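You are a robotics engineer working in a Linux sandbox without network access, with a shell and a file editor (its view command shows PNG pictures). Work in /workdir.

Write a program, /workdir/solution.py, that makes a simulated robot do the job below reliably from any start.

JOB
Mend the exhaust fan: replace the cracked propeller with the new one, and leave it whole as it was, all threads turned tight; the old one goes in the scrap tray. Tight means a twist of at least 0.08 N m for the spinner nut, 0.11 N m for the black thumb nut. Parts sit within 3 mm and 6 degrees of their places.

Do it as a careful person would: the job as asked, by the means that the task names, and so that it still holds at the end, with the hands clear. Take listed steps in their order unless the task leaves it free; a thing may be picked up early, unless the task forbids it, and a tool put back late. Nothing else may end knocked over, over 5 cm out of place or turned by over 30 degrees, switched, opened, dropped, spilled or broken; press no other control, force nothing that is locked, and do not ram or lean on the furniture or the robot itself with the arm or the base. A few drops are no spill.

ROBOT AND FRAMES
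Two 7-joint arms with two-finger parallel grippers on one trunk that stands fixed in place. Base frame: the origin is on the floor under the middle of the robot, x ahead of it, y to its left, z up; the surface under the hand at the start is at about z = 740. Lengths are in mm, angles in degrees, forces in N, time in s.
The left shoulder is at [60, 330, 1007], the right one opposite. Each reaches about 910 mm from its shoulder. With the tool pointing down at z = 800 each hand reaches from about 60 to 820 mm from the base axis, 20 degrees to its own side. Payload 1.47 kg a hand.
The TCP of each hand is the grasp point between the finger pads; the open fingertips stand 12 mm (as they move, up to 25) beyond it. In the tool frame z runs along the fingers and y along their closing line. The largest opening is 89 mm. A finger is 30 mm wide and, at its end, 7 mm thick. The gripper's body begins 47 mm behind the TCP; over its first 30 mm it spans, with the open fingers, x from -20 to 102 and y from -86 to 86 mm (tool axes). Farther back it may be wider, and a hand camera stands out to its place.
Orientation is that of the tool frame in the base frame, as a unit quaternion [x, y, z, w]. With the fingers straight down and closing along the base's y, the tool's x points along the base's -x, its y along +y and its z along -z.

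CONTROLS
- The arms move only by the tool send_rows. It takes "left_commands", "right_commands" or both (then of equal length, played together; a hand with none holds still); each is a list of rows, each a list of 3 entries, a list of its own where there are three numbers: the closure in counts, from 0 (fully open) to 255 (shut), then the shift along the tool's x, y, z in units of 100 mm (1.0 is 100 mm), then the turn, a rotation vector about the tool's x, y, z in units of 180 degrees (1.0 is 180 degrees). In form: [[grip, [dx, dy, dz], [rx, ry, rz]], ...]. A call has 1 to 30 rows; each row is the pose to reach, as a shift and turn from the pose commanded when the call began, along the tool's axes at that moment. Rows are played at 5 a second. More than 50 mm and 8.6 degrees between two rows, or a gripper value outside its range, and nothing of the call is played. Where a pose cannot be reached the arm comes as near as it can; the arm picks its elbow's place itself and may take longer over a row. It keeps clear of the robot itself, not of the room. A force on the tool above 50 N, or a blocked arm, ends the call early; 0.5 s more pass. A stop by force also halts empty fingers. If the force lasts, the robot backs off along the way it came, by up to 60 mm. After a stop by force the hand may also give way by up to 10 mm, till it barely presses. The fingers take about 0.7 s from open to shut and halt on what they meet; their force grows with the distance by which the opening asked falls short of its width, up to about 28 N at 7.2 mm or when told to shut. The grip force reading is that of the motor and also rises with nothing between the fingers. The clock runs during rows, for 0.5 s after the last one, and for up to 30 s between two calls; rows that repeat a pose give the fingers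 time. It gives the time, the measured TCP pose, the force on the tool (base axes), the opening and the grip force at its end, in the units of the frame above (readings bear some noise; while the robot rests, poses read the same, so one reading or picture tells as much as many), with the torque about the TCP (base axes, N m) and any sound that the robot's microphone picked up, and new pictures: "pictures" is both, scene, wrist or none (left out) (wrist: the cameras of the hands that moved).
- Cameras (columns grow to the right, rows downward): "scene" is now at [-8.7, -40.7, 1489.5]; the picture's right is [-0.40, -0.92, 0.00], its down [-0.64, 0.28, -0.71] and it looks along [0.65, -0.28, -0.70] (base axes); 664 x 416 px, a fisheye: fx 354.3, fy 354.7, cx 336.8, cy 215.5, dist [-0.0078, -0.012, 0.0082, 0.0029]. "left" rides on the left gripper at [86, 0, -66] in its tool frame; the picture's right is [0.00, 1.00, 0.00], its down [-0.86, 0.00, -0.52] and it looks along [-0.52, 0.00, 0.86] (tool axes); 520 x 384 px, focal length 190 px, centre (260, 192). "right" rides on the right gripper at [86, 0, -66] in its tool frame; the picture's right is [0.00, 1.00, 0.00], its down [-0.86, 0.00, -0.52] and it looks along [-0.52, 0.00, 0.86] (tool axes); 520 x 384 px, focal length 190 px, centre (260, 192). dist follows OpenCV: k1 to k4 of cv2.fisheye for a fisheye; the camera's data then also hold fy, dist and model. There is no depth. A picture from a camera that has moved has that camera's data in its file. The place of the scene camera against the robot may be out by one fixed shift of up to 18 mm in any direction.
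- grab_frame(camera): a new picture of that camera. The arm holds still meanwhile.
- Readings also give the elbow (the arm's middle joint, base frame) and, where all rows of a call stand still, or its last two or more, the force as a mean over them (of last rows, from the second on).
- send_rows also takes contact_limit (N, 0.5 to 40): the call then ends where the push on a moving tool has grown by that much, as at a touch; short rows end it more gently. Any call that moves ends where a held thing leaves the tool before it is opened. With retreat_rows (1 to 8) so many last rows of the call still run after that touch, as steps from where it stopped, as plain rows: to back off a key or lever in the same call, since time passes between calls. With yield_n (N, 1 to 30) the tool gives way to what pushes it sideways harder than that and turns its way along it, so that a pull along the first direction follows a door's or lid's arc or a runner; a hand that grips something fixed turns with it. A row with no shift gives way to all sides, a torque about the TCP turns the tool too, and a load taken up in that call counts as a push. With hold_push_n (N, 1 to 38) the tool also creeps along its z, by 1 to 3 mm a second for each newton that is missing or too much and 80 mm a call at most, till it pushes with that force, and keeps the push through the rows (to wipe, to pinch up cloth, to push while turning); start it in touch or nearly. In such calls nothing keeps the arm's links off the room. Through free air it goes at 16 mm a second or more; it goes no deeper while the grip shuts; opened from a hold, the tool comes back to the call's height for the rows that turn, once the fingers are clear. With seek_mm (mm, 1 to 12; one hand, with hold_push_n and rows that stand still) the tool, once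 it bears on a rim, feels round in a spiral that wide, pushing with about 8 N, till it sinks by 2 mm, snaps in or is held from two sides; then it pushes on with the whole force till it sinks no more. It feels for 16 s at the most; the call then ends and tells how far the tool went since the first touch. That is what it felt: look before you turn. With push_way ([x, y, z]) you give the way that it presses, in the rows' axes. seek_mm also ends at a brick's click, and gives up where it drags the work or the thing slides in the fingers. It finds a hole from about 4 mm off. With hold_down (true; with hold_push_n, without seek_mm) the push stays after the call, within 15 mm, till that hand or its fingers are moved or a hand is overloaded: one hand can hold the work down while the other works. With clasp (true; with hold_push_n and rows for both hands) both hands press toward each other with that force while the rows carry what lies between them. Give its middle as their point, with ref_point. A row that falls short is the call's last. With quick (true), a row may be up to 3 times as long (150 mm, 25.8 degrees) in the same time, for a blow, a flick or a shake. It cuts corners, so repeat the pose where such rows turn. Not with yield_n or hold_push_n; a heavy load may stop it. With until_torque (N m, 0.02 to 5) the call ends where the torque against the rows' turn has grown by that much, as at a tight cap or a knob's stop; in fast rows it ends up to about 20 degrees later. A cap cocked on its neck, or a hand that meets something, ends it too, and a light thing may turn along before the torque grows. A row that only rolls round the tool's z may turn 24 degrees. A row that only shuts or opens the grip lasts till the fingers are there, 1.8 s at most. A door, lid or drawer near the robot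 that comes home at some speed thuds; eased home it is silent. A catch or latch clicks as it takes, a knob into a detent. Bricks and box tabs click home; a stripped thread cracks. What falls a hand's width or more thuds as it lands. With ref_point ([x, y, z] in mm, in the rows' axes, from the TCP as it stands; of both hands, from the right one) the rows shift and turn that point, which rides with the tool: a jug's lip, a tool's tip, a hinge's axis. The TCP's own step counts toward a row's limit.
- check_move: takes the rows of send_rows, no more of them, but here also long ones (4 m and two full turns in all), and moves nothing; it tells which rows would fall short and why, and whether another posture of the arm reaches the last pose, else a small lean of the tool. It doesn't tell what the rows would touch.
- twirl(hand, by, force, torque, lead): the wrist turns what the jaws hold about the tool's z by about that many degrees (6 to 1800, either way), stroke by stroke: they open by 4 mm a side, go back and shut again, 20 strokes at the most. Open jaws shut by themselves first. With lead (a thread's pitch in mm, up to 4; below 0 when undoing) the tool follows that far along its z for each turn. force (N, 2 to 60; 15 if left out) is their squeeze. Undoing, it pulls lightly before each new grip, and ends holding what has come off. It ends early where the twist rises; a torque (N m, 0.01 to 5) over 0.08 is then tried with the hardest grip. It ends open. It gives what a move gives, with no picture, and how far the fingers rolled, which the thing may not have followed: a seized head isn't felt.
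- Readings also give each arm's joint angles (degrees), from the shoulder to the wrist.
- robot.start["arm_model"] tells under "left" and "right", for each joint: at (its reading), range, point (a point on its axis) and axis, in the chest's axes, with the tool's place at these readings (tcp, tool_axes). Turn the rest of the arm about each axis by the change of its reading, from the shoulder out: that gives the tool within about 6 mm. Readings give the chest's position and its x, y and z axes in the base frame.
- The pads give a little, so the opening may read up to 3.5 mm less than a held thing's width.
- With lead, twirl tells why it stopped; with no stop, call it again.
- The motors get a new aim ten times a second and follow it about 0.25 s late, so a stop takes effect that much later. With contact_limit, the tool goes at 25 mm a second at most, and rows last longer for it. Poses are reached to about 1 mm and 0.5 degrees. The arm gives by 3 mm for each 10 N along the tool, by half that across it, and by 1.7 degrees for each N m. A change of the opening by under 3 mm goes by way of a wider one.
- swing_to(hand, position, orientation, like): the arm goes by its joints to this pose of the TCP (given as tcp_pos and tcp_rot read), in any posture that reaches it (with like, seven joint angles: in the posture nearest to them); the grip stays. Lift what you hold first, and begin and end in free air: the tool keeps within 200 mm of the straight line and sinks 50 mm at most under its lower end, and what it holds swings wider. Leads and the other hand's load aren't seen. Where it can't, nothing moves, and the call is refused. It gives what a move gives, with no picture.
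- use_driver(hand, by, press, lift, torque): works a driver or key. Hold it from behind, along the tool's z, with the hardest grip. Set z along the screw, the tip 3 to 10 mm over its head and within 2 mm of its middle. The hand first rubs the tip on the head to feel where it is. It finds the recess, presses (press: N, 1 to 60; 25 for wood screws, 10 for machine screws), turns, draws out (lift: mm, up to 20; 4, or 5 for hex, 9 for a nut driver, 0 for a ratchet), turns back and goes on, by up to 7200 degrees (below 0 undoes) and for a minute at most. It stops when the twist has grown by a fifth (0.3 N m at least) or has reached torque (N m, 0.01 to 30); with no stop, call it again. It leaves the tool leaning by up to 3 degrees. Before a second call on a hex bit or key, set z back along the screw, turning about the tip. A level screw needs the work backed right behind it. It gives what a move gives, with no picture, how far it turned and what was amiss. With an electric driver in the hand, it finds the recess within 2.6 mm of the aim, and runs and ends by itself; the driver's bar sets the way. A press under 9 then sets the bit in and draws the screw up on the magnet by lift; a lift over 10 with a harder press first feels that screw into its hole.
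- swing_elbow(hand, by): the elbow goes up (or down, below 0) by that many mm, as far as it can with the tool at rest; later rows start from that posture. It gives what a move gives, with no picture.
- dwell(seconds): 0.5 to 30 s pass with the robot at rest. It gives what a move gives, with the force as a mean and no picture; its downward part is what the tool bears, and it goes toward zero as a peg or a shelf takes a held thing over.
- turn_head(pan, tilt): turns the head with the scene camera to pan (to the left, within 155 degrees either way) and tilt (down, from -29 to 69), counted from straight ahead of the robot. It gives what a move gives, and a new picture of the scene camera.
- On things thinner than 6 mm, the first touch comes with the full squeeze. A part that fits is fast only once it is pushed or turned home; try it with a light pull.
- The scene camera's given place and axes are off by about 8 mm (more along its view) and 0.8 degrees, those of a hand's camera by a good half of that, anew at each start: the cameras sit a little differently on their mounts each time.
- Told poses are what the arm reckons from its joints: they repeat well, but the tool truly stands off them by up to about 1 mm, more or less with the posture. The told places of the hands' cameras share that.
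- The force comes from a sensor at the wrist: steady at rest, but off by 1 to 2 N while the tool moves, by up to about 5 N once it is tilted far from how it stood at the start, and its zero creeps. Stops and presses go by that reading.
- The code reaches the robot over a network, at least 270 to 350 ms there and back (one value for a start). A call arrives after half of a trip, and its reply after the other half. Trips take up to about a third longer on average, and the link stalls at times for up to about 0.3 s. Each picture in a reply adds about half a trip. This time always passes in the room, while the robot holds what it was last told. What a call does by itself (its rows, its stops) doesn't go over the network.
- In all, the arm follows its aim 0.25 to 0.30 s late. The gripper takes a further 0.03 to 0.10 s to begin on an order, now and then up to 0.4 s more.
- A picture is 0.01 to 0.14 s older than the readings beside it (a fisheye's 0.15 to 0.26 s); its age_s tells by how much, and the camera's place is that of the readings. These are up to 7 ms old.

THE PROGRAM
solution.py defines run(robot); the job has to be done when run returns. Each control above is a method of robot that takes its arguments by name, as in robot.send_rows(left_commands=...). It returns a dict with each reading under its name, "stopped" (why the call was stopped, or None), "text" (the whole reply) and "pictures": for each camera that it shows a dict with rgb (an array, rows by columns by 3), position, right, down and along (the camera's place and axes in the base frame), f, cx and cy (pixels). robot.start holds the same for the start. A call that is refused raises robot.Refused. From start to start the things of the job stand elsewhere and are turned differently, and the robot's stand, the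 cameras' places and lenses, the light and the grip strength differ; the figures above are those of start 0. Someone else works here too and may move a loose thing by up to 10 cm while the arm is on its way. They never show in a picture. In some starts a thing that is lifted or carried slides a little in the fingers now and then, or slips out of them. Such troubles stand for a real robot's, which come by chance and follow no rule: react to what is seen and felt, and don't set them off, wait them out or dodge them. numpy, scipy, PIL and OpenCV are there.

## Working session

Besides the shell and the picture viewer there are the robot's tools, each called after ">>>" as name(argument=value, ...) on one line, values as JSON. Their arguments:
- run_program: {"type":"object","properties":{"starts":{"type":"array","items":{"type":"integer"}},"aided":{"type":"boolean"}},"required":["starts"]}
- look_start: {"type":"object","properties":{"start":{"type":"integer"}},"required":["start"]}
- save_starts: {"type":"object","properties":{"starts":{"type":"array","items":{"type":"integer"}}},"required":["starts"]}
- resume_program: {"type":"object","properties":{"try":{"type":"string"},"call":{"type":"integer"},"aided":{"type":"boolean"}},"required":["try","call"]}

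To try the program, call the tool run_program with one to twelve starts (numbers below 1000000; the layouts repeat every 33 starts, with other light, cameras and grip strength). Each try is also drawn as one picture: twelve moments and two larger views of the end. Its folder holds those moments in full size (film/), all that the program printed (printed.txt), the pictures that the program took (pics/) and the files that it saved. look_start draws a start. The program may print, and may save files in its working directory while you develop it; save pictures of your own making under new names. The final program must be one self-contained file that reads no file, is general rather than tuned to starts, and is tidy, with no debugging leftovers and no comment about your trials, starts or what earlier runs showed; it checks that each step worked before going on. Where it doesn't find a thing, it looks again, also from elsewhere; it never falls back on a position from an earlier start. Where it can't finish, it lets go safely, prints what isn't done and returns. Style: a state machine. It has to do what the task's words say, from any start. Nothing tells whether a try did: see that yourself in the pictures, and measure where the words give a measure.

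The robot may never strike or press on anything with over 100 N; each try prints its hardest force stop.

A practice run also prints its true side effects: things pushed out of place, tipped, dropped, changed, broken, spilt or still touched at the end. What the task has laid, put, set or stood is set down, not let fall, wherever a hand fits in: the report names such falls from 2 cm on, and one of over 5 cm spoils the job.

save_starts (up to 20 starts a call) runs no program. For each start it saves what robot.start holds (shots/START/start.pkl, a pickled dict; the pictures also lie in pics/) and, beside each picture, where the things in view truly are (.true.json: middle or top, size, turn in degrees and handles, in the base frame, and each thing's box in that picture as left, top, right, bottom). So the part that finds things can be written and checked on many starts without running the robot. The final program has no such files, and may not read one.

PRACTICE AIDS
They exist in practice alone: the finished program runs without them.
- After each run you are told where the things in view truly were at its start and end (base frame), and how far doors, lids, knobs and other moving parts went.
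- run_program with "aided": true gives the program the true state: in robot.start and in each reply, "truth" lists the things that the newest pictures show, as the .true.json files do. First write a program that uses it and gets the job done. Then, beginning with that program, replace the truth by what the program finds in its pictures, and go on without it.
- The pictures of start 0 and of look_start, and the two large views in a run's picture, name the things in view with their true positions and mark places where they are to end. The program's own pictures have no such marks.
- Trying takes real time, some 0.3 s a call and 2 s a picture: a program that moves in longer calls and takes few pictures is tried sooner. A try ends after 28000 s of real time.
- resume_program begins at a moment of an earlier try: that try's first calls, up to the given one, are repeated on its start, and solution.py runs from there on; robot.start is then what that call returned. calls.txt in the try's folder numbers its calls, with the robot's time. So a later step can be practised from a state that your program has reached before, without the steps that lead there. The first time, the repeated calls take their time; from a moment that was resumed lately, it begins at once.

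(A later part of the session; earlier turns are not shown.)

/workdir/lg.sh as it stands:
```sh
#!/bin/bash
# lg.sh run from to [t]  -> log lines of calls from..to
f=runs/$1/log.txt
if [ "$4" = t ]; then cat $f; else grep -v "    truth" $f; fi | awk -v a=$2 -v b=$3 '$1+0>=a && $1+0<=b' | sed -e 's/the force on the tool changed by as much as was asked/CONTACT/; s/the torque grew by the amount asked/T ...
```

```bash
cd /workdir && W=200 ./lg.sh 012_start1 0 130
```

```text
   0    0.0 SURVEY 
   1    3.6 swing_to
   2    7.6 swing_to
   3    9.1 turn_head 
   4   14.3   look l n20 <[695.1 105.6 932.8] 58.2 0> e[0.3 0.3 -1.5] F[-0.3 0.4 0.0] Tz0.02 w88.8 J1/7=12/-98 
   5   18.6   look l n16 <[575.1 122.2 898.7] 157.6 20> e[0.0 0.4 -0.6] F[0.1 0.4 0.1] Tz0.0 w88.8 J1/7=16/0 
   6   22.9   look l n16 <[637.6 52.2 904.8] 257.5 0> e[0.5 0.7 -0.4] F[-0.1 0.2 -0.2] Tz0.01 w88.8 J1/7=29/102 
   6   22.9     calibrate(([654.0 88.0 802.0] 45.00)) -> ([-3.03 0.04 4.01 0.12 -0.32 0.21],([649.73 89.56 802.00] 44.88))
   6   22.9     spot_tray([550.0 0.0 740.0], 480, 0.30) -> ([752.16 -142.14 744.00] 88.00)
   6   22.9     spot_part(new propeller, [550.0 0.0 740.0], 480) -> [406.00 -75.00 740.00]
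   6   22.9 NUTS_OFF 
   7   27.8   look l n15 <[563.1 175.3 850.1] 163.2 0> e[-0.8 -0.4 0.1] F[-0.2 0.1 -0.3] Tz0.01 w31.7 J1/7=10/2 
   7   27.8     find_fan(([649.7 89.6 802.0] 134.88)) -> ([649.54 89.59 802.00] 134.94)
   8   29.3 turn_head 
   8   29.3     free_place(([649.5 89.6 802.0] 134.94), [389.5 159.6 802.0], 130, (([406.0 -75.0 740.0],96),([752.2 -142.1 744.0],134.90)), f) -> [374.54 194.59 740.00]
   8   29.3     free_place(([649.5 89.6 802.0] 134.94), [389.5 159.6 802.0], 22, (([406.0 -75.0 740.0],96),([752.2 -142.1 744.0],134.90),([374.5 194.6 740.0],150)), f) -> [284.54 14.59 740.00]
   8   29.3 UNSCREW left thumb nut0 119.00
   9   31.8   turn_back l n7 <[564.0 175.1 850.3] 43.9 0> e[0.1 -0.6 0.3] F[-0.1 0.0 -0.6] Tz0.01 w31.7 J1/7=-4/-113 
   9   31.8 GRASP left thumb nut0 <[563.9 175.7 850.0] 44.0 0> [563.6 175.7 804.0]
  10   33.1   grasp l n2 <[563.3 176.5 849.5] 44.0 0> e[-0.4 0.9 -0.5] F[0.0 0.0 -0.1] Tz0.01 w31.7 J1/7=-4/-113 
  11   36.8   feel l n14 <[563.9 174.6 805.4] 44.1 0> e[0.3 -1.1 -0.1] F[0.0 0.0 0.0] Tz0.01 w31.7 J1/7=-3/-112 
  12   38.5   set_grip l n3 <[563.2 175.0 805.9] 44.0 0> e[-0.4 -0.7 0.4] F[0.9 -1.5 -0.2] Tz0.02 w20.0 J1/7=-3/-111 
  13   42.0   tugs l n13 <[562.9 175.5 806.4] 281.8 0> e[-0.8 -0.1 -2.1] F[-1.5 1.6 -4.1] Tz0.03 w20.0 J1/7=31/114 
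  14   45.6   turn_back l n13 <[563.6 176.2 806.2] 43.6 0> e[0.0 0.5 0.2] F[-0.2 0.2 -0.1] Tz0.01 w31.2 J1/7=-4/-111 
  15   49.5   tugs l n14 <[562.9 174.9 806.5] 282.1 0> e[-0.7 -0.8 -2.6] F[-0.1 -0.2 -5.1] Tz0.01 w20.0 J1/7=30/114 
  16   53.2   turn_back l n13 <[563.4 175.1 806.8] 43.9 0> e[-0.2 -0.5 0.2] F[0.3 0.1 -0.4] Tz0.01 w31.2 J1/7=-3/-112 
  17   57.1   tugs l n14 <[563.7 175.4 807.3] 282.1 0> e[0.1 -0.2 -2.3] F[-0.4 -1.5 -5.5] Tz0.02 w20.0 J1/7=31/114 
  18   60.8   turn_back l n13 <[563.7 175.8 807.0] 44.3 0> e[0.1 0.2 -0.1] F[0.2 0.0 -0.5] Tz0.01 w31.2 J1/7=-4/-110 
  19   64.9   tugs l n14 <[562.9 175.1 807.4] 282.0 0> e[-0.8 -0.6 -2.7] F[-0.6 0.5 -6.5] Tz0.02 w20.0 J1/7=30/114 
  20   68.6   turn_back l n13 <[563.8 175.9 807.4] 43.7 0> e[0.2 0.3 -0.2] F[0.2 0.0 -0.1] Tz0.01 w31.2 J1/7=-3/-112 
  21   72.4   tugs l n14 <[563.3 175.2 808.4] 282.3 0> e[-0.4 -0.5 -2.2] F[1.8 -0.3 -4.4] Tz0.04 w20.3 J1/7=31/114 
  22   76.1   turn_back l n13 <[563.4 176.0 807.8] 44.2 0> e[-0.3 0.4 -0.3] F[-0.2 0.3 -0.3] Tz0.01 w31.2 J1/7=-4/-111 
  23   80.0   tugs l n14 <[563.3 175.6 809.3] 282.1 0> e[-0.3 -0.1 -1.9] F[-1.9 1.0 -5.1] Tz0.03 w20.3 J1/7=30/114 
  24   83.7   turn_back l n13 <[563.9 175.4 809.6] 43.5 0> e[0.3 -0.3 0.9] F[-0.2 -0.1 -0.3] Tz0.01 w31.2 J1/7=-3/-112 
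  25   87.6   tugs l n14 <[562.7 175.7 808.7] 282.5 0> e[-0.9 0.0 -3.0] F[0.7 1.0 -6.2] Tz0.03 w20.3 J1/7=31/114 
  26   91.3   turn_back l n13 <[563.2 175.6 808.5] 44.4 0> e[-0.5 -0.0 -0.7] F[0.1 -0.3 -0.4] Tz0.02 w31.7 J1/7=-4/-111 
  27   95.2   tugs l n14 <[563.7 174.4 810.5] 282.0 0> e[0.0 -1.3 -1.7] F[0.4 -2.3 -6.1] Tz0.0 w20.3 J1/7=30/114 
  28   98.8   turn_back l n13 <[563.8 175.0 809.6] 44.0 0> e[0.2 -0.6 -0.1] F[-0.3 -0.1 -0.4] Tz0.02 w31.7 J1/7=-3/-112 
  29  102.7   tugs l n14 <[563.0 175.7 810.5] 281.9 0> e[-0.6 0.0 -2.3] F[-0.4 0.7 -6.5] Tz-0.01 w20.3 J1/7=31/114 
  30  106.4   turn_back l n13 <[564.0 175.9 810.6] 43.6 0> e[0.3 0.2 0.3] F[-0.2 0.0 0.0] Tz0.02 w31.7 J1/7=-4/-112 
  31  110.3   tugs l n14 <[563.5 176.0 813.0] 282.2 0> e[-0.2 0.3 -0.1] F[0.0 -0.5 -0.3] Tz0.02 w20.3 J1/7=30/114 
  32  112.0   feel l n4 <[563.4 175.9 822.7] 282.1 0> e[-0.3 0.2 0.2] F[-0.1 -0.1 -0.5] Tz0.02 w20.3 J1/7=30/115 
  32  112.0 SET_DOWN left [284.5 14.6 740.0] Place.TABLE
  33  117.5   move l n23 <[284.8 14.2 770.4] 125.8 0> e[0.2 -0.4 -1.1] F[0.3 -0.1 -0.6] Tz0.01 w20.3 J1/7=41/2 
  34  121.0   feel l n17 <[285.2 13.9 741.2] 125.3 0> e[0.6 -0.7 5.7] F[0.3 -0.1 -0.5] Tz0.02 w20.3 J1/7=41/4 ["row 14: CONTACT
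  35  122.7   set_grip l n3 <[285.0 14.3 741.0] 125.3 0> e[-0.2 0.3 -0.2] F[0.1 0.1 -0.3] Tz0.01 w31.7 J1/7=41/3 
  36  124.4   look l n4 <[284.5 14.2 786.3] 125.3 0> e[-0.7 0.3 0.1] F[-0.2 0.3 -0.8] Tz0.0 w31.7 J1/7=40/-0 
  36  124.4     confirm_part(thumb nut, [285.2 13.9 740.0]) -> [284.70 14.54 740.00]
  37  129.7   look l n21 <[736.4 2.1 849.2] 153.9 22> e[0.9 -1.5 -0.8] F[0.1 0.7 0.0] Tz-0.02 w31.7 J1/7=25/0 
  37  129.7     find_fan(([649.5 89.6 802.0] 134.94)) -> ([648.83 90.73 802.00] 134.67)
  38  131.2 turn_head 
  38  131.2     free_place(([648.8 90.7 802.0] 134.67), [388.8 160.7 802.0], 130, (([284.7 14.5 740.0],31),([406.0 -75.0 740.0],96),([752.2 -142.1 744.0],134.90)), f) -> [378.83 195.73 740.00]
  38  131.2     free_place(([648.8 90.7 802.0] 134.67), [388.8 160.7 802.0], 22, (([284.7 14.5 740.0],31),([406.0 -75.0 740.0],96),([752.2 -142.1 744.0],134.90),([378.8 195.7 740.0],150)), f) -> [408.
  38  131.2 UNSCREW left thumb nut1 54.00
  39  133.3   turn_back l n5 <[734.9 3.5 849.7] 100.3 22> e[-0.5 0.0 -0.3] F[0.5 0.2 -0.1] Tz-0.01 w31.7 J1/7=10/-60 
  39  133.3 GRASP left thumb nut1 <[735.4 3.5 850.0] 100.2 22> [734.3 4.3 804.0]
  40  134.6   grasp l n2 <[735.0 3.5 850.0] 100.3 22> e[0.7 -0.7 -0.0] F[0.4 0.2 0.2] Tz0.01 w31.7 J1/7=10/-60 
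  41  138.3   feel l n14 <[733.9 5.2 808.9] 100.3 22> e[-0.5 0.9 -0.1] F[0.3 0.1 0.6] Tz0.01 w31.7 J1/7=9/-60 
  42  139.9   set_grip l n3 <[735.2 4.2 810.0] 100.3 22> e[0.9 -0.0 0.9] F[1.3 1.1 1.4] Tz0.02 w20.0 J1/7=10/-60 
  43  144.0   tugs l n16 <[734.6 3.8 809.8] 207.9 22> e[0.3 -0.5 -2.0] F[2.9 -0.6 -4.5] Tz-0.04 w20.0 J1/7=42/60 
  44  147.5   turn_back l n8 <[733.8 3.8 809.9] 100.1 22> e[-0.5 -0.5 0.6] F[0.3 0.4 0.6] Tz0.01 w31.2 J1/7=10/-61 
  45  152.0   tugs l n17 <[735.1 4.1 808.5] 208.1 22> e[0.8 -0.2 -3.6] F[0.3 0.1 -4.1] Tz0.0 w20.3 J1/7=43/60 
  46  154.7   turn_back l n8 <[735.2 4.2 809.0] 100.1 22> e[0.8 -0.1 -0.6] F[0.5 0.0 0.0] Tz-0.01 w31.7 J1/7=9/-61 
  47  159.2   tugs l n17 <[734.2 3.7 809.7] 208.3 22> e[-0.1 -0.6 -2.6] F[1.1 -1.1 -2.7] Tz0.01 w20.3 J1/7=42/61 
  48  162.3   turn_back l n8 <[733.0 4.4 809.9] 100.4 22> e[-1.3 0.1 0.1] F[0.5 0.1 0.1] Tz0.01 w31.7 J1/7=10/-61 
  49  166.8   tugs l n17 <[734.9 4.2 810.0] 208.0 22> e[0.6 -0.1 -2.5] F[1.0 -1.1 -4.7] Tz0.0 w20.0 J1/7=43/60 
  50  169.5   turn_back l n8 <[734.9 4.2 810.3] 100.0 22> e[0.6 -0.0 0.2] F[0.6 0.2 0.6] Tz-0.02 w31.2 J1/7=10/-61 
  51  174.0   tugs l n17 <[734.8 4.2 810.8] 208.6 22> e[0.5 -0.1 -2.0] F[0.5 1.5 -3.4] Tz0.05 w20.3 J1/7=42/61 
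  52  176.7   turn_back l n8 <[734.2 3.9 810.1] 100.4 22> e[-0.1 -0.4 -0.1] F[0.5 0.3 0.2] Tz-0.01 w31.7 J1/7=10/-60 
  53  181.2   tugs l n17 <[733.8 3.6 810.1] 208.4 22> e[-0.5 -0.6 -2.9] F[0.7 -1.6 -4.1] Tz0.0 w20.0 J1/7=43/60 
  54  183.9   turn_back l n8 <[734.1 5.0 810.5] 100.3 22> e[-0.2 0.7 -0.0] F[0.7 0.3 0.2] Tz-0.01 w31.2 J1/7=10/-61 
  55  188.4   tugs l n17 <[734.8 4.2 810.8] 208.2 22> e[0.5 -0.0 -2.5] F[0.2 2.1 -4.1] Tz0.03 w20.3 J1/7=43/60 
  56  191.1   turn_back l n8 <[734.6 3.5 810.7] 99.8 22> e[0.2 -0.8 -0.1] F[0.6 0.6 0.3] Tz-0.01 w31.2 J1/7=9/-61 
  57  195.5   tugs l n17 <[734.5 4.0 810.5] 208.5 22> e[0.2 -0.3 -3.0] F[1.7 -1.9 -2.3] Tz-0.03 w20.3 J1/7=43/60 
  58  198.2   turn_back l n8 <[734.1 4.9 811.2] 100.1 22> e[-0.2 0.7 0.2] F[0.2 0.2 0.2] Tz0.02 w31.7 J1/7=10/-61 
  59  202.7   tugs l n17 <[734.2 4.2 811.2] 208.6 22> e[-0.1 -0.1 -2.5] F[1.6 -0.7 -5.4] Tz0.02 w20.0 J1/7=42/60 
  60  205.4   turn_back l n8 <[734.5 4.8 810.7] 100.4 22> e[0.2 0.6 -0.5] F[0.8 0.5 0.2] Tz-0.03 w31.2 J1/7=9/-60 
  61  209.9   tugs l n17 <[734.2 3.9 811.5] 208.4 22> e[-0.1 -0.3 -2.5] F[0.2 1.7 -6.3] Tz0.0 w20.3 J1/7=42/61 
  62  212.6   turn_back l n8 <[734.0 3.6 812.2] 100.5 22> e[-0.3 -0.7 0.7] F[0.3 0.1 0.5] Tz0.01 w31.7 J1/7=10/-61 
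  63  217.1   tugs l n17 <[734.1 3.5 811.1] 208.2 22> e[-0.3 -0.7 -3.1] F[1.4 -2.2 -5.7] Tz0.03 w20.0 J1/7=43/60 
  64  219.8   turn_back l n8 <[734.9 4.4 811.6] 100.2 22> e[0.6 0.1 -0.0] F[0.5 0.2 0.1] Tz0.0 w31.2 J1/7=10/-61 
  65  224.2   tugs l n17 <[734.0 3.5 811.7] 208.2 22> e[-0.3 -0.7 -2.8] F[-0.6 -0.7 -4.4] Tz-0.03 w20.3 J1/7=42/60 
  66  226.9   turn_back l n8 <[733.1 3.9 811.4] 99.9 22> e[-1.2 -0.3 -0.5] F[0.1 0.1 0.6] Tz0.02 w31.2 J1/7=10/-61 
  67  231.4   tugs l n17 <[734.9 4.1 812.0] 208.1 22> e[0.6 -0.1 -2.6] F[0.6 -0.6 -3.3] Tz0.02 w20.3 J1/7=42/60 
  68  234.1   turn_back l n8 <[735.0 4.7 812.1] 100.4 22> e[0.7 0.5 -0.1] F[0.8 0.7 0.3] Tz-0.03 w31.7 J1/7=9/-61 
  69  238.6   tugs l n17 <[734.3 3.5 812.7] 208.2 22> e[0.0 -0.7 -2.3] F[0.9 -1.0 -5.1] Tz0.03 w20.0 J1/7=42/61 
  70  241.4   turn_back l n8 <[734.0 3.7 812.8] 100.4 22> e[-0.3 -0.5 0.4] F[0.7 0.3 0.3] Tz-0.02 w31.2 J1/7=10/-61 
  71  245.9   tugs l n17 <[735.0 4.7 812.4] 208.2 22> e[0.7 0.4 -2.8] F[1.4 -0.7 -7.0] Tz-0.02 w20.3 J1/7=42/60 
  72  248.6   turn_back l n8 <[734.7 4.5 812.3] 99.8 22> e[0.4 0.3 -0.3] F[0.4 0.2 0.3] Tz0.0 w31.7 J1/7=10/-61 
  73  253.1   tugs l n17 <[734.4 3.9 813.1] 208.4 22> e[0.1 -0.4 -2.3] F[2.0 -0.4 -3.5] Tz0.03 w20.0 J1/7=42/61 
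  74  255.8   turn_back l n8 <[734.2 4.1 813.0] 100.2 22> e[-0.1 -0.2 0.1] F[0.6 0.4 0.1] Tz-0.01 w31.2 J1/7=10/-61 
  75  260.5   tugs l n17 <[733.8 3.4 812.9] 208.3 22> e[-0.5 -0.8 -2.8] F[1.9 -2.4 -5.7] Tz0.0 w20.3 J1/7=43/60 
  76  263.2   turn_back l n8 <[733.5 4.4 813.0] 100.3 22> e[-0.8 0.2 -0.2] F[0.4 0.5 0.2] Tz0.0 w31.2 J1/7=10/-61 
  77  267.7   tugs l n17 <[734.7 3.9 813.4] 208.2 22> e[0.4 -0.3 -2.5] F[0.7 -1.3 -6.2] Tz0.01 w20.3 J1/7=42/60 
  78  270.4   turn_back l n8 <[735.3 4.1 813.5] 100.4 22> e[1.0 -0.1 0.2] F[0.6 0.2 0.1] Tz-0.01 w31.7 J1/7=10/-61 
  79  274.9   tugs l n17 <[733.9 3.6 813.8] 208.1 22> e[-0.4 -0.6 -2.3] F[0.2 -1.3 -4.6] Tz0.0 w20.0 J1/7=43/60 
  80  277.6   turn_back l n8 <[734.1 4.7 813.9] 100.0 22> e[-0.2 0.4 0.3] F[0.0 0.4 0.3] Tz0.02 w31.2 J1/7=9/-61 
  81  282.0   tugs l n17 <[733.9 3.9 816.3] 208.1 22> e[-0.4 -0.3 -0.1] F[-0.2 0.1 -0.8] Tz-0.01 w20.3 J1/7=42/60 
  82  283.9   feel l n4 <[733.8 3.7 825.8] 208.1 22> e[-0.5 -0.5 -0.3] F[-0.2 0.1 -0.8] Tz0.0 w20.3 J1/7=42/60 
  82  283.9 SET_DOWN left [408.8 410.7 740.0] Place.TABLE
  83  289.6   move l n24 <[407.2 409.0 775.6] 193.2 22> e[-1.7 -1.7 0.6] F[-0.3 0.0 -0.8] Tz0.01 w20.3 J1/7=31/55 
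  84  293.1   feel l n17 <[410.1 411.2 745.4] 192.9 22> e[1.3 0.5 6.3] F[-0.3 0.0 -0.2] Tz0.0 w20.3 J1/7=-35/118 ["row 13: CONTACT
  85  295.3   set_grip l n3 <[409.2 411.4 745.6] 193.0 22> e[-1.0 0.1 0.2] F[0.0 0.3 -0.8] Tz-0.01 w31.7 J1/7=-35/118 
  86  299.2   look l n4 <[410.2 412.1 790.1] 193.0 22> e[0.1 0.8 -0.3] F[-0.1 0.5 -0.6] Tz-0.02 w31.7 J1/7=-134/58 
  86  299.2     confirm_part(thumb nut, [410.1 411.2 740.0]) -> [409.41 411.04 740.00]
  86  299.2 GUARD_OFF 
  87  304.0   look l n19 <[648.5 90.6 865.2] 224.4 0> e[-0.3 -0.1 0.2] F[-0.2 0.2 -0.9] Tz0.02 w44.5 J1/7=-11/86 
  87  304.0     find_fan(([648.8 90.7 802.0] 134.67)) -> ([648.51 89.86 802.00] 134.69)
  88  305.5 turn_head 
  88  305.5     free_place(([648.5 89.9 802.0] 134.69), [388.5 159.9 802.0], 130, (([284.7 14.5 740.0],31),([409.4 411.0 740.0],31),([406.0 -75.0 740.0],96),([752.2 -142.1 744.0],134.90)), f) -> [373.
  88  305.5 GRASP left guard <[648.8 90.7 865.0] 224.7 0> [648.5 89.9 802.0]
  89  307.0   grasp l n2 <[649.4 89.5 865.4] 224.9 0> e[0.9 -0.3 0.4] F[0.1 -0.1 -0.7] Tz0.01 w44.5 J1/7=-11/86 
  90  310.7   feel l n14 <[648.1 90.2 822.9] 224.4 0> e[-0.4 0.4 -0.1] F[0.0 -0.4 -0.9] Tz0.01 w44.5 J1/7=-11/87 
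  91  312.4   set_grip l n3 <[648.1 90.1 823.2] 224.8 0> e[-0.4 0.3 0.2] F[0.1 0.0 -0.9] Tz0.0 w33.9 J1/7=-11/88 
  92  314.5   feel l n6 <[649.1 89.4 841.9] 224.9 0> e[0.6 -0.4 -0.1] F[0.1 -0.5 -1.7] Tz0.02 w33.9 J1/7=-11/87 
  92  314.5 SET_DOWN left [373.5 199.9 740.0] Place.TABLE
  93  318.6   move l n16 <[372.6 200.4 791.0] 224.8 0> e[-0.9 0.6 0.0] F[0.1 0.0 -1.3] Tz0.02 w33.9 J1/7=-93/90 
  94  322.1   feel l n17 <[373.9 199.5 761.0] 224.4 0> e[0.4 -0.4 6.0] F[-0.5 0.6 0.5] Tz0.07 w33.9 J1/7=-81/85 ["row 14: CONTACT
  95  323.8   set_grip l n3 <[373.8 200.0 760.7] 224.5 0> e[-0.1 0.5 -0.3] F[-0.3 -0.1 -0.7] Tz0.02 w44.8 J1/7=-81/85 
  96  325.5   look l n4 <[374.6 199.0 806.5] 224.5 0> e[0.7 -0.6 0.5] F[0.2 0.0 -0.9] Tz0.02 w44.8 J1/7=-95/91 
  96  325.5     confirm_part(guard, [373.9 199.5 740.0]) -> [374.37 199.14 740.00]
  96  325.5 SPINNER_OFF 
  97  329.2   look l n13 <[594.6 112.3 907.9] 157.9 0> e[-0.4 -0.3 -1.3] F[0.1 0.3 -0.5] Tz0.02 w44.8 J1/7=-26/23 
  97  329.2     find_fan(([648.5 89.9 802.0] 134.69)) -> ([648.48 90.36 802.00] 134.71)
  97  329.2     blade_yaw(cracked propeller, [648.5 90.4 767.0]) -> 6.17
  98  331.5   look l n6 <[648.7 90.1 850.7] 157.7 0> e[0.2 -0.3 0.7] F[0.1 -0.4 -0.5] Tz0.02 w32.8 J1/7=-15/23 
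  98  331.5     find_fan(([648.5 90.4 802.0] 134.71)) -> ([648.31 89.97 802.00] 134.69)
  99  333.0 turn_head 
  99  333.0     free_place(([648.3 90.0 802.0] 134.69), [388.3 160.0 802.0], 22, (([284.7 14.5 740.0],31),([409.4 411.0 740.0],31),([374.4 199.1 740.0],150),([406.0 -75.0 740.0],96)), f) -> [323.31 39
  99  333.0 UNSCREW left spinner nut 119.00
 100  335.5   turn_back l n7 <[648.1 90.1 850.1] 38.6 0> e[-0.4 -0.3 0.1] F[0.1 -0.2 -0.7] Tz0.01 w32.8 J1/7=-20/-91 
 100  335.5 GRASP left spinner nut <[648.5 90.4 850.0] 38.8 0> [648.3 90.0 793.0]
 101  336.8   grasp l n2 <[647.6 89.7 849.9] 38.6 0> e[-0.7 -0.3 -0.1] F[0.2 0.2 -0.7] Tz0.02 w32.8 J1/7=-19/-91 
 102  341.1   feel l n17 <[649.1 90.4 795.7] 39.2 0> e[0.8 0.4 -0.3] F[0.1 0.0 -0.8] Tz0.02 w32.8 J1/7=-19/-89 
 103  343.0   set_grip l n3 <[648.8 90.1 796.8] 38.6 0> e[0.5 0.2 0.8] F[-0.4 -0.1 -0.7] Tz0.01 w22.7 J1/7=-19/-90 
 104  346.5   tugs l n13 <[648.5 89.4 797.3] 276.9 0> e[0.2 -0.6 -1.9] F[3.6 -2.7 -3.8] Tz0.02 w22.4 J1/7=-5/136 
 105  350.1   turn_back l n13 <[648.5 89.7 797.4] 38.5 0> e[0.2 -0.3 0.7] F[-0.2 0.0 -1.4] Tz0.01 w33.6 J1/7=-20/-90 
 106  354.0   tugs l n14 <[648.4 89.7 797.7] 276.8 0> e[0.1 -0.2 -2.1] F[1.8 -1.5 -4.9] Tz0.01 w22.1 J1/7=-5/136 
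 107  357.7   turn_back l n13 <[647.7 89.9 796.4] 39.0 0> e[-0.6 -0.1 -0.9] F[0.1 -0.5 -0.8] Tz0.01 w33.6 J1/7=-20/-89 
 108  361.6   tugs l n14 <[648.5 89.7 798.7] 276.6 0> e[0.2 -0.3 -1.8] F[2.5 -2.9 -5.7] Tz0.0 w22.4 J1/7=-6/136 
 109  365.3   turn_back l n13 <[649.1 89.8 798.8] 38.5 0> e[0.8 -0.2 0.8] F[-0.1 0.4 -0.4] Tz0.02 w33.6 J1/7=-20/-90 
 110  369.2   tugs l n14 <[648.3 90.1 799.1] 277.0 0> e[0.0 0.1 -2.0] F[1.5 -1.6 -1.9] Tz0.01 w22.4 J1/7=-6/137 
 111  372.9   turn_back l n13 <[647.8 90.4 797.9] 38.9 0> e[-0.5 0.5 -0.7] F[0.1 -0.2 -0.7] Tz0.01 w33.6 J1/7=-20/-89 
 112  376.8   tugs l n14 <[647.9 90.5 799.4] 277.1 0> e[-0.4 0.5 -2.4] F[2.1 0.4 -7.2] Tz0.03 w22.4 J1/7=-6/137 
 113  380.4   turn_back l n13 <[648.4 89.8 800.1] 38.6 0> e[0.1 -0.1 0.8] F[0.3 0.0 -1.0] Tz0.02 w33.6 J1/7=-20/-90 
 114  384.3   tugs l n14 <[648.0 90.4 800.0] 276.9 0> e[-0.3 0.5 -2.5] F[1.8 -0.9 -5.0] Tz0.02 w22.4 J1/7=-7/138 
 115  388.0   turn_back l n13 <[648.5 89.9 799.7] 39.2 0> e[0.2 -0.1 -0.3] F[0.4 -0.6 -0.7] Tz0.0 w33.6 J1/7=-20/-89 
 116  391.9   tugs l n14 <[647.8 91.0 800.9] 276.8 0> e[-0.5 1.0 -2.2] F[1.1 2.2 -4.5] Tz0.03 w22.7 J1/7=-6/137 
 117  395.8   turn_back l n13 <[648.2 90.7 799.9] 38.8 0> e[-0.1 0.7 -0.7] F[0.2 0.0 -0.6] Tz0.01 w32.8 J1/7=-20/-89 
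 118  399.7   tugs l n14 <[648.0 91.1 801.9] 277.0 0> e[-0.3 1.2 -1.9] F[0.3 3.4 -2.7] Tz0.0 w22.7 J1/7=-7/138 
 119  403.4   turn_back l n13 <[648.5 89.3 801.7] 38.6 0> e[0.1 -0.7 0.4] F[0.3 -0.1 -0.9] Tz0.01 w32.8 J1/7=-20/-89 
 120  407.5   tugs l n14 <[647.7 90.6 802.5] 277.0 0> e[-0.6 0.7 -1.9] F[2.7 -1.4 -5.8] Tz0.01 w22.7 J1/7=-7/138 
 121  411.1   turn_back l n13 <[648.0 90.4 802.5] 38.8 0> e[-0.3 0.4 0.6] F[-0.1 0.1 -1.0] Tz0.01 w32.8 J1/7=-20/-89 
 122  415.0   tugs l n14 <[648.2 90.0 805.1] 276.8 0> e[-0.1 0.1 0.2] F[0.4 0.0 -0.6] Tz-0.01 w22.7 J1/7=-7/137 
 123  416.7   feel l n4 <[648.4 89.7 814.9] 276.8 0> e[0.1 -0.2 -0.1] F[0.4 0.0 -0.8] Tz0.01 w22.7 J1/7=-7/137 
 123  416.7 SET_DOWN left [323.3 395.0 740.0] Place.TABLE
 124  421.8   move l n21 <[323.2 395.1 772.6] 193.7 0> e[-0.1 0.1 -0.4] F[0.3 0.2 -0.9] Tz0.01 w22.7 J1/7=-136/38 
 125  425.6   feel l n17 <[323.5 395.1 741.2] 194.2 0> e[0.2 0.2 4.2] F[0.0 0.0 -0.1] Tz0.01 w22.7 J1/7=-128/40 ["row 15: CONTACT
 126  427.3   set_grip l n3 <[323.6 395.1 741.2] 194.2 0> e[0.1 -0.1 0.0] F[-0.1 -0.2 -0.7] Tz0.0 w32.8 J1/7=-128/40 
 127  429.0   look l n4 <[323.5 394.8 786.4] 194.4 0> e[-0.0 -0.3 0.2] F[0.4 0.2 -0.8] Tz0.01 w32.8 J1/7=-137/38 
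 127  429.0     confirm_part(spinner nut, [323.5 395.1 740.0]) -> [324.09 395.63 740.00]
 127  429.0 SCRAP 
 128  430.9 swing_to ['stopped: the force on the tool passed its limit at 50 N (the readings are from after the stop)']
 129  436.4   look r n23 <[624.4 39.0 932.7] 315.5 0> e[-0.4 0.4 -1.0] F[-0.4 -0.2 0.1] Tz-0.01 w88.8 J1/7=24/-96
 130  440.7   look r n16 <[586.0 40.9 898.2] 215.4 20> e[0.5 0.0 -0.3] F[-0.7 0.8 0.3] Tz-0.07 w88.8 J1/7=30/2
```

```bash
cd /workdir && W=230 ./lg.sh 012_start1 130 260 | grep -v "turn_back" | cut -c1-200 | head -130
```

```text
 130  440.7   look r n16 <[586.0 40.9 898.2] 215.4 20> e[0.5 0.0 -0.3] F[-0.7 0.8 0.3] Tz-0.07 w88.8 J1/7=30/2
 131  445.0   look r n16 <[591.2 96.3 904.2] 116.0 0> e[-0.9 0.2 -0.4] F[-0.3 0.3 -0.1] Tz-0.02 w88.8 J1/7=44/100
 131  445.0     calibrate(([648.3 94.0 802.0] 135.00)) -> ([2.46 -2.36 -1.93 -0.11 -0.26 0.07],([648.03 90.31 802.00] 134.60))
 132  449.0   look r n14 <[694.3 -159.1 887.0] 195.0 12> e[-0.2 -0.6 1.3] F[-0.2 0.2 0.0] Tz-0.02 w88.8 J1/7=15/0
 132  449.0     spot_tray([752.2 -142.1 744.0], 130, 0.55) -> ([755.16 -142.14 744.00] 0.00)
 132  449.0     find_tray([752.2 -142.1 744.0], 130) -> ([757.54 -138.22 744.00] 1.11)
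 133  452.8   look r n13 <[648.0 90.4 850.1] 215.6 12> e[0.0 0.1 0.1] F[-0.4 0.5 0.6] Tz-0.03 w41.6 J1/7=32/3
 133  452.8     find_fan(([648.0 90.3 802.0] 134.60)) -> ([647.83 90.55 802.00] 134.53)
 133  452.8 GRASP right cracked propeller <[648.0 90.3 850.0] 215.6 12> [647.8 90.6 767.0]
 134  454.3   grasp r n2 <[647.5 90.5 849.9] 215.7 12> e[-0.3 -0.0 -0.1] F[-0.4 0.4 0.0] Tz-0.03 w41.6 J1/7=32/3
 135  459.0   feel r n19 <[647.8 90.4 787.8] 215.1 12> e[-0.1 -0.2 0.3] F[-0.3 0.5 -0.1] Tz-0.03 w41.6 J1/7=32/4
 136  460.7   set_grip r n3 <[647.6 90.4 786.6] 215.8 12> e[-0.2 -0.1 -0.9] F[-2.6 -1.8 0.7] Tz-0.02 w31.7 J1/7=32/3
 137  463.8   feel r n11 <[648.0 90.4 832.7] 215.7 12> e[0.2 -0.2 0.2] F[-0.6 0.4 -0.4] Tz-0.03 w31.7 J1/7=32/3
 138  467.4   look r n14 <[757.8 -137.3 824.0] 195.5 12> e[0.2 0.9 -1.5] F[-0.2 0.4 -0.2] Tz-0.03 w31.7 J1/7=14/0
 138  467.4     spot_tray([757.5 -138.2 744.0], 130, 0.55) -> ([760.43 -141.33 744.00] 88.00)
 138  467.4     find_tray([757.5 -138.2 744.0], 130) -> ([765.66 -138.09 744.00] 90.85)
 138  467.4 SET_DOWN right [765.7 -138.1 744.0] Place.TRAY
 139  469.4   move r n4 <[765.8 -138.7 795.0] 195.5 12> e[0.1 -0.6 0.5] F[0.1 0.6 -0.1] Tz-0.01 w31.7 J1/7=15/0
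 140  473.4   feel r n17 <[766.2 -137.6 763.5] 195.0 12> e[0.5 0.5 5.0] F[0.5 0.2 0.6] Tz-0.02 w31.7 J1/7=15/1 ["row 15: CONTACT
 141  475.1   set_grip r n3 <[766.1 -137.8 763.4] 194.9 12> e[-0.1 -0.2 -0.1] F[0.0 0.2 0.0] Tz-0.02 w42.4 J1/7=14/1
 142  476.7   look r n4 <[766.0 -137.5 808.8] 194.9 12> e[-0.2 0.1 0.3] F[-0.3 0.5 0.1] Tz-0.03 w42.9 J1/7=14/1
 142  476.7     confirm_part(cracked propeller, [766.2 -137.6 744.0]) -> [766.67 -137.35 744.00]
 142  476.7 PROPELLER_ON 
 142  476.7 PICK right new propeller 12.00 f
 142  476.7 LOCATE right new propeller
 143  481.6   look r n19 <[370.4 -102.2 846.2] 216.6 0> e[-0.1 -0.4 -1.1] F[-0.3 0.1 0.1] Tz-0.01 w42.9 J1/7=24/-2
 143  481.6     spot_part(new propeller, [406.0 -75.0 740.0], 30) -> [427.00 -69.00 740.00]
 143  481.6     blade_yaw(new propeller, [427.0 -68.5 740.0]) -> 29.64
 143  481.6     find_part(new propeller, [406.0 -75.0 740.0], 30) -> ([427.00 -68.50 740.00] 29.64)
 144  484.3   look r n8 <[427.0 -68.3 788.3] 238.9 12> e[0.0 0.2 0.3] F[-0.5 0.3 0.7] Tz-0.03 w42.4 J1/7=23/-34
 144  484.3     confirm_part(new propeller, [427.0 -68.5 740.0]) -> [426.50 -69.00 740.00]
 144  484.3 GRASP right new propeller <[427.0 -68.5 788.0] 239.2 12> [427.0 -68.5 740.0]
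 145  485.8   grasp r n2 <[427.1 -68.3 788.5] 239.5 12> e[0.1 0.2 0.5] F[-0.8 0.4 0.5] Tz-0.04 w42.4 J1/7=23/-35
 146  488.9   feel r n11 <[427.2 -69.1 760.4] 239.4 12> e[0.2 -0.6 -0.1] F[-0.4 0.2 0.2] Tz-0.02 w42.4 J1/7=23/-35
 147  490.8   set_grip r n3 <[427.1 -67.8 760.5] 239.0 12> e[0.1 0.7 0.0] F[-0.4 -0.2 0.2] Tz-0.02 w32.0 J1/7=23/-34
 148  492.3   move r n3 <[426.7 -68.1 785.2] 239.0 12> e[-0.3 0.4 -0.3] F[-0.6 0.5 -0.2] Tz-0.04 w32.0 J1/7=23/-34
 148  492.3 OFFER right 12.00 f
 149  496.4   look r n16 <[647.9 90.5 846.3] 215.9 12> e[0.1 -0.0 -0.2] F[-0.2 0.8 -0.1] Tz-0.04 w32.0 J1/7=32/2
 149  496.4     find_fan(([647.8 90.6 802.0] 134.53)) -> ([647.86 90.49 802.00] 134.59)
 149  496.4     HELD new propeller hang 20.5 foot [647.9 90.5 825.8] sil  bore [-1.10 0.18] want yaw 5.99
 150  497.8   move r n2 <[648.4 89.7 833.0] 215.4 12> e[0.5 -0.7 0.5] F[0.0 0.5 -0.1] Tz-0.02 w32.0 J1/7=32/2
 151  501.1   feel r n12 <[648.0 91.0 816.3] 215.3 12> e[0.2 0.5 -0.2] F[1.2 0.3 -0.3] Tz-0.02 w32.0 J1/7=32/3
 152  502.8   feel r n15 <[647.7 90.6 807.3] 215.8 12> e[-0.1 0.1 24.8] F[0.6 1.1 -0.9] Tz-0.04 w32.0 J1/7=32/2 ["row 4: CONTACT
 153  513.8   seek r n3 <[647.5 90.6 787.2] 215.8 12> e[-0.2 -0.1 -20.1] F[1.1 1.0 0.7] Tz-0.01 w32.0 J1/7=32/2 ['the right tool went since the first touch: [-0.4, -0.1, -0.2]', 'row 3: it sank and be
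 154  515.3   feel r n5 <[647.6 90.6 787.2] 215.8 12> e[0.1 0.0 4.7] F[0.2 0.4 0.7] Tz-0.02 w32.0 J1/7=32/3 ["row 4: CONTACT
 155  517.0   set_grip r n3 <[647.6 90.7 787.3] 215.8 12> e[-0.1 0.1 0.1] F[-0.2 0.0 0.1] Tz-0.02 w42.9 J1/7=32/2
 156  518.7   look r n4 <[648.3 90.1 831.8] 215.8 12> e[0.7 -0.5 -0.4] F[0.0 0.2 0.0] Tz-0.01 w42.9 J1/7=32/2
 156  518.7 SPINNER_ON 
 157  521.5 swing_to
 157  521.5 PICK left spinner nut 0.00 f
 157  521.5 LOCATE left spinner nut
 158  524.2   look l n6 <[271.8 383.1 803.9] 193.8 0> e[-0.6 -0.5 -0.2] F[0.6 -0.1 -0.7] Tz0.0 w33.9 J1/7=-164/25
 158  524.2     spot_part(spinner nut, [324.1 395.6 740.0], 30) -> [327.09 395.63 740.00]
 158  524.2     find_part(spinner nut, [324.1 395.6 740.0], 30) -> ([326.91 395.99 740.00] 0.00)
 159  526.7   look l n7 <[327.2 395.8 778.3] 193.8 0> e[0.2 -0.1 0.3] F[-0.2 -0.2 -0.6] Tz0.01 w33.9 J1/7=-146/28
 159  526.7     confirm_part(spinner nut, [326.9 396.0 740.0]) -> [327.86 396.18 740.00]
 159  526.7 GRASP left spinner nut <[326.9 396.0 778.0] 193.9 0> [326.9 396.0 740.0]
 160  528.1   grasp l n2 <[326.7 395.5 778.0] 194.0 0> e[-0.2 -0.5 0.0] F[1.1 -0.1 -1.1] Tz0.0 w33.9 J1/7=-146/29
 161  531.4   feel l n12 <[327.0 396.3 742.6] 194.0 0> e[0.1 0.3 -0.4] F[0.2 0.2 -0.7] Tz-0.01 w33.9 J1/7=-139/27
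 162  533.1   set_grip l n3 <[326.8 396.5 743.6] 194.0 0> e[-0.1 0.5 0.6] F[0.2 -0.3 -0.9] Tz0.01 w22.7 J1/7=-139/27
 163  534.6   move l n3 <[326.3 395.9 768.1] 194.1 0> e[-0.6 -0.1 0.1] F[0.5 -0.7 -0.7] Tz0.01 w22.7 J1/7=-145/28
 163  534.6 OFFER left 0.00 f
 164  539.9   look l n22 <[647.0 89.1 827.2] 157.6 0> e[-0.9 -1.4 -1.8] F[0.3 -0.1 -0.8] Tz0.0 w22.7 J1/7=-130/-17
 164  539.9     find_fan(([647.9 90.5 802.0] 134.59)) -> ([647.64 90.29 802.00] 134.72)
 164  539.9     HELD spinner nut hang 3.0 foot [647.0 89.1 824.2] sil [1.31 0.18] bore  want yaw -36.07
 165  541.3   move l n2 <[647.3 90.6 815.1] 157.6 0> e[-0.4 0.3 0.1] F[0.4 -0.2 -0.9] Tz0.0 w22.7 J1/7=-129/-18
 166  543.8   feel l n12 <[647.6 90.0 804.6] 158.1 0> e[-0.1 -0.3 5.6] F[-0.1 -0.2 -0.8] Tz0.0 w22.7 J1/7=-130/-18 ["row 8: CONTACT
 166  543.8 START_THREAD left 119.00 -0.70
 167  546.2   start_thread l n6 <[647.6 88.7 804.9] 276.3 0> e[0.1 -1.3 0.0] F[-1.5 -1.4 -0.1] Tz-0.2 w22.7 J1/7=-120/93
 168  550.9   tugs l n19 <[648.7 90.9 804.0] 38.9 0> e[1.1 1.0 -1.7] F[2.2 1.0 -4.8] Tz-0.01 w22.4 J1/7=-136/-133
 168  550.9 RUN_DOWN left spinner nut 119.00 238.00
 170  558.0   run_down l n12 <[647.6 90.2 803.3] 38.9 0> e[0.1 0.2 0.0] F[1.1 0.4 -0.8] Tz-0.01 w22.4 J1/7=-136/-133
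 172  565.3   run_down l n12 <[648.0 90.5 802.9] 38.6 0> e[0.5 0.5 0.3] F[4.2 1.6 -0.7] Tz0.01 w22.1 J1/7=-134/-134
 174  572.5   run_down l n12 <[648.0 90.3 802.2] 38.5 0> e[0.5 0.3 0.2] F[1.1 0.0 -0.2] Tz-0.01 w22.4 J1/7=-135/-133
 176  578.0   run_down l n12 <[647.2 89.1 802.6] -95.7 0> e[-0.3 -0.9 1.3] F[-0.8 -0.7 -0.6] Tz-0.03 w22.4 J1/7=-117/78 ['row 4: TORQUE']
 178  581.6   set_grip l n3 <[647.3 90.9 801.8] 276.6 0> e[-0.3 0.9 -0.1] F[-1.2 0.8 -0.2] Tz0.01 w22.7 J1/7=-117/90
 179  587.7   run_down l n26 <[647.7 90.7 801.6] 226.7 0> e[0.1 0.8 -0.2] F[2.1 0.0 -0.9] Tz-0.02 w22.7 J1/7=-119/42
 181  593.6   run_down l n12 <[647.5 90.0 801.2] 38.8 0> e[-0.1 0.1 0.1] F[-0.1 -0.7 -0.6] Tz0.02 w22.4 J1/7=-134/-134
 183  601.1   run_down l n12 <[647.8 90.0 800.1] 124.1 0> e[0.2 -0.0 -0.4] F[0.5 -1.0 -0.8] Tz0.01 w22.4 J1/7=-125/-55 ['row 9: TORQUE']
 185  605.9   set_grip l n3 <[647.4 89.8 801.3] 276.6 0> e[-0.1 -0.2 0.6] F[0.5 0.0 1.8] Tz-0.01 w22.4 J1/7=-116/90
 186  612.0   run_down l n26 <[647.3 89.9 801.1] 226.8 0> e[-0.2 -0.1 0.5] F[-0.2 0.3 2.2] Tz0.03 w22.4 J1/7=-118/42
 188  620.6   run_down l n26 <[647.6 90.3 800.1] 38.6 0> e[0.1 0.4 0.2] F[-0.1 0.0 -0.7] Tz-0.01 w22.7 J1/7=-133/-134
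 190  625.7   run_down l n26 <[647.5 89.8 800.0] -83.4 0> e[-0.1 -0.2 0.8] F[0.4 -0.2 -0.8] Tz-0.01 w22.7 J1/7=-116/90 ['row 2: TORQUE']
 192  629.5   set_grip l n3 <[647.6 89.8 799.8] 277.1 0> e[0.1 -0.1 -0.1] F[-0.7 -0.5 -1.1] Tz0.01 w22.7 J1/7=-116/90
 193  635.5   run_down l n26 <[647.1 89.8 799.6] 226.9 0> e[-0.4 -0.1 -0.2] F[-2.7 -0.1 -1.0] Tz0.0 w22.7 J1/7=-117/41
 195  641.5   run_down l n26 <[646.5 90.1 800.3] 182.3 0> e[-1.1 0.1 1.2] F[-0.3 0.3 -0.2] Tz-0.01 w22.7 J1/7=-119/-2 ['row 14: TORQUE']
 197  645.6   set_grip l n3 <[647.7 89.5 800.0] 276.8 0> e[0.2 -0.5 0.5] F[-1.2 -0.4 -0.9] Tz-0.02 w22.7 J1/7=-116/89
 198  651.7   run_down l n26 <[646.9 89.4 799.5] 226.7 0> e[-0.6 -0.6 0.1] F[-2.9 0.7 -0.2] Tz0.01 w22.4 J1/7=-117/41
 200  658.7   run_down l n26 <[647.3 90.5 798.5] 151.2 0> e[-0.3 0.5 -0.2] F[0.1 0.3 -0.6] Tz0.01 w22.4 J1/7=-121/-32 ['row 17: TORQUE']
 202  663.2   set_grip l n3 <[647.7 90.3 799.3] 276.6 0> e[0.1 0.3 0.3] F[0.6 1.4 -0.6] Tz0.0 w22.4 J1/7=-116/89
 203  669.3   run_down l n26 <[647.7 90.2 799.1] 226.7 0> e[0.1 0.2 0.2] F[0.6 3.1 -0.7] Tz0.01 w22.4 J1/7=-117/40
 205  675.5   run_down l n26 <[647.4 90.1 798.7] 172.5 0> e[-0.2 0.1 0.5] F[1.9 0.0 -1.3] Tz-0.13 w22.7 J1/7=-119/-12 ['row 14: TORQUE']
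 207  679.8   set_grip l n3 <[647.6 90.2 799.2] 276.8 0> e[0.1 0.2 0.6] F[0.2 -0.1 1.1] Tz-0.01 w22.4 J1/7=-115/89
 208  681.3   run_down l n26 <[647.8 90.1 799.1] 275.4 0> e[0.2 0.2 0.7] F[0.9 0.1 -0.4] Tz-0.09 w22.4 J1/7=-116/88 ['row 4: TORQUE']
 210  684.9   set_grip l n3 <[647.6 88.7 797.8] 276.5 0> e[0.0 -1.3 -0.8] F[0.8 -0.5 -1.0] Tz-0.05 w22.4 J1/7=-115/89
 211  686.3   run_down l n26 <[647.6 88.7 797.8] 275.5 0> e[0.1 -1.2 -0.6] F[-0.2 -0.7 -0.5] Tz-0.08 w22.4 J1/7=-115/88 ['row 4: TORQUE']
 212  688.0   set_grip l n3 <[647.5 88.8 797.8] 275.5 0> e[-0.1 0.1 -0.0] F[-0.1 0.1 -0.8] Tz0.0 w33.6 J1/7=-116/88
 213  689.7   move l n4 <[648.0 89.4 853.4] 275.6 0> e[0.4 0.6 0.4] F[0.2 -0.3 -1.2] Tz0.0 w33.6 J1/7=-116/89
 213  689.7 GUARD_ON 
 213  689.7 PICK left guard 0.00 f
 213  689.7 LOCATE left guard
 214  693.6   look l n15 <[347.5 173.7 884.3] 224.6 0> e[-0.6 -0.9 -0.6] F[0.3 0.0 -0.9] Tz0.01 w33.6 J1/7=-43/33
 214  693.6     spot_part(guard, [374.4 199.1 740.0], 30) -> [374.37 200.64 740.00]
 214  693.6     fit_tabs([374.1 200.0 740.0]) -> ([374.43 200.48 740.00] 134.27)
 214  693.6     find_part(guard, [374.4 199.1 740.0], 30) -> ([374.43 200.48 740.00] 134.27)
 215  696.0   look l n7 <[374.2 199.3 792.7] 224.5 0> e[-0.3 -1.2 0.7] F[0.3 -0.5 -1.0] Tz0.01 w44.5 J1/7=-56/24
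 215  696.0     confirm_part(guard, [374.4 200.5 740.0]) -> [374.44 200.24 740.00]
 215  696.0 GRASP left guard <[374.4 200.5 792.0] 224.3 0> [374.4 200.5 740.0]
 216  697.5   grasp l n2 <[375.1 200.2 791.5] 223.9 0> e[0.7 -0.3 -0.5] F[0.4 -0.2 -0.7] Tz0.0 w44.5 J1/7=-57/24
 217  700.6   feel l n11 <[374.3 201.4 761.2] 224.6 0> e[-0.1 0.9 0.2] F[0.2 -0.3 -0.9] Tz0.01 w44.5 J1/7=-62/22
 218  702.5   set_grip l n3 <[374.0 200.2 760.8] 224.0 0> e[-0.4 -0.3 -0.2] F[0.6 -0.2 -0.7] Tz0.01 w33.9 J1/7=-61/22
 219  704.0   move l n3 <[373.7 200.2 785.8] 224.0 0> e[-0.7 -0.3 -0.2] F[0.1 -0.3 -1.4] Tz0.01 w33.9 J1/7=-57/24
 219  704.0 OFFER left 0.00 f
 220  708.3   look l n17 <[647.5 91.0 856.8] 224.5 0> e[-0.1 0.7 0.8] F[0.5 -0.1 -1.3] Tz0.0 w33.9 J1/7=-118/41
 220  708.3     find_fan(([647.6 90.3 802.0] 134.72)) -> ([647.22 90.20 802.00] 134.84)
 220  708.3     HELD guard hang 21.0 foot [647.5 91.0 835.8] sil [0.41 0.12] bore  want yaw 134.72
 220  708.3     fit_tabs([647.5 91.0 835.8]) -> ([648.18 90.44 835.80] 134.57)
 221  709.7   move l n2 <[647.7 90.2 842.1] 225.0 0> e[0.5 0.0 0.1] F[0.0 -0.2 -1.3] Tz0.0 w33.9 J1/7=-118/41
 222  713.0   feel l n12 <[647.4 89.8 825.8] 225.0 0> e[0.1 -0.4 -0.2] F[0.0 -0.1 -1.4] Tz-0.01 w33.9 J1/7=-118/41
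 223  715.2   feel l n8 <[647.6 90.4 823.1] 224.5 0> e[0.4 0.2 5.1] F[0.3 -0.3 -1.3] Tz0.0 w33.9 J1/7=-118/40 ["row 7: CONTACT
 224  716.9   set_grip l n3 <[647.4 90.8 823.1] 224.6 0> e[-0.2 0.4 -0.0] F[0.3 -0.6 -0.6] Tz0.0 w44.8 J1/7=-118/40
 225  718.6   look l n4 <[646.9 89.7 868.0] 224.6 0> e[-0.7 -0.7 -0.1] F[-0.2 -0.2 -0.6] Tz0.01 w44.8 J1/7=-118/41
 225  718.6 NUTS_ON 
 225  718.6 PICK left thumb nut0 0.00 f
 225  718.6 LOCATE left thumb nut0
 226  723.4   look l n19 <[254.6 58.3 804.0] 125.4 0> e[0.1 -0.0 0.6] F[-0.1 0.0 -0.9] Tz0.0 w44.8 J1/7=-14/-32
 226  723.4     spot_part(thumb nut, [284.7 14.5 740.0], 30) -> None
 226  723.4     find_part(thumb nut, [284.7 14.5 740.0], 30) -> None
 226  723.4     spot_part(thumb nut, [284.7 14.5 740.0], 130) -> [262.20 127.04 740.00]
 226  723.4     find_part(thumb nut, [284.7 14.5 740.0], 130) -> ([263.80 126.64 740.00] 0.00)
```

View /workdir/start0/pics/000_scene.png

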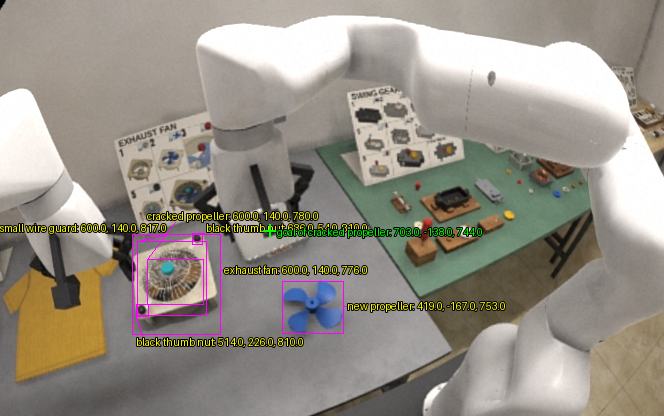

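```bash
cd /workdir && cat runs/012_*/log.txt | grep -o "\[[\"'].*[\"']\]$" | sed -e 's/[-0-9.]\+/N/g' | sort | uniq -c | sort -rn | cut -c1-420 | head -30; grep -h "now lies" runs/012_start1/log.txt | head -5 | cut -c1-500
```

```text
     86 ['stops so far: N, the hardest at N N']
     15 ["stopped in row N (left hand): the force on the tool changed by as much as was asked; the commanded pose now lies on the row's line, as far along as the tool got"]
     12 ['taken']
     10 ["stopped in row N (right hand): the force on the tool changed by as much as was asked; the commanded pose now lies on the row's line, as far along as the tool got"]
      8 ['stops so far: N, the hardest at N N', 'stopped in row N (left hand): the torque grew by the amount asked']
      6 ['stopped in row N (left hand): the torque grew by the amount asked']
      3 ['stops so far: N, the hardest at N N', "stopped in row N (right hand): the force on the tool changed by as much as was asked; the commanded pose now lies on the row's line, as far along as the tool got"]
      2 ['stops so far: N, the hardest at N N', "stopped in row N (left hand): the force on the tool changed by as much as was asked; the commanded pose now lies on the row's line, as far along as the tool got"]
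      1 ['the right tool went since the first touch: [N, N, N]', 'stops so far: N, the hardest at N N', 'stopped in row N (right hand): it sank and bears again, or is held from two sides']
      1 ['stops so far: N, the hardest at N N', 'stopped (left hand): the force on the tool passed its limit at N N (the readings are from after the stop); the commanded pose is now the measured one']
      1 ['stopped in row N (left hand): the held thing left the tool']
      1 ['left hand out of reach, approached as far as the arm can: row N (row N: joint N, N at its end (N is at the shoulder); short by N mm and N degrees)']
      1 ['left hand out of reach, approached as far as the arm can: row N (row N: joint N, N at its end (N is at the shoulder); short by N mm and N degrees)', 'stops so far: N, the hardest at N N']
      1 ["right hand out of reach, approached as far as the arm can: row N (row N: the arm would meet the robot's body; short by N mm and N degrees)"]
  34  121.0   feel l n17 <[285.2 13.9 741.2] 125.3 0> e[0.6 -0.7 5.7] F[0.3 -0.1 -0.5] Tz0.02 w20.3 J1/7=41/4 ["stopped in row 14 (left hand): the force on the tool changed by as much as was asked; the commanded pose now lies on the row's line, as far along as the tool got"]
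  84  293.1   feel l n17 <[410.1 411.2 745.4] 192.9 22> e[1.3 0.5 6.3] F[-0.3 0.0 -0.2] Tz0.0 w20.3 J1/7=-35/118 ["stopped in row 13 (left hand): the force on the tool changed by as much as was asked; the commanded pose now lies on the row's line, as far along as the tool got"]
  94  322.1   feel l n17 <[373.9 199.5 761.0] 224.4 0> e[0.4 -0.4 6.0] F[-0.5 0.6 0.5] Tz0.07 w33.9 J1/7=-81/85 ["stopped in row 14 (left hand): the force on the tool changed by as much as was asked; the commanded pose now lies on the row's line, as far along as the tool got"]
 125  425.6   feel l n17 <[323.5 395.1 741.2] 194.2 0> e[0.2 0.2 4.2] F[0.0 0.0 -0.1] Tz0.01 w22.7 J1/7=-128/40 ["stopped in row 15 (left hand): the force on the tool changed by as much as was asked; the commanded pose now lies on the row's line, as far along as the tool got"]
 140  473.4   feel r n17 <[766.2 -137.6 763.5] 195.0 12> e[0.5 0.5 5.0] F[0.5 0.2 0.6] Tz-0.02 w31.7 J1/7=15/1 ['stops so far: 1, the hardest at 50 N', "stopped in row 15 (right hand): the force on the tool changed by as much as was asked; the commanded pose now lies on the row's line, as far along as the tool got"]
```

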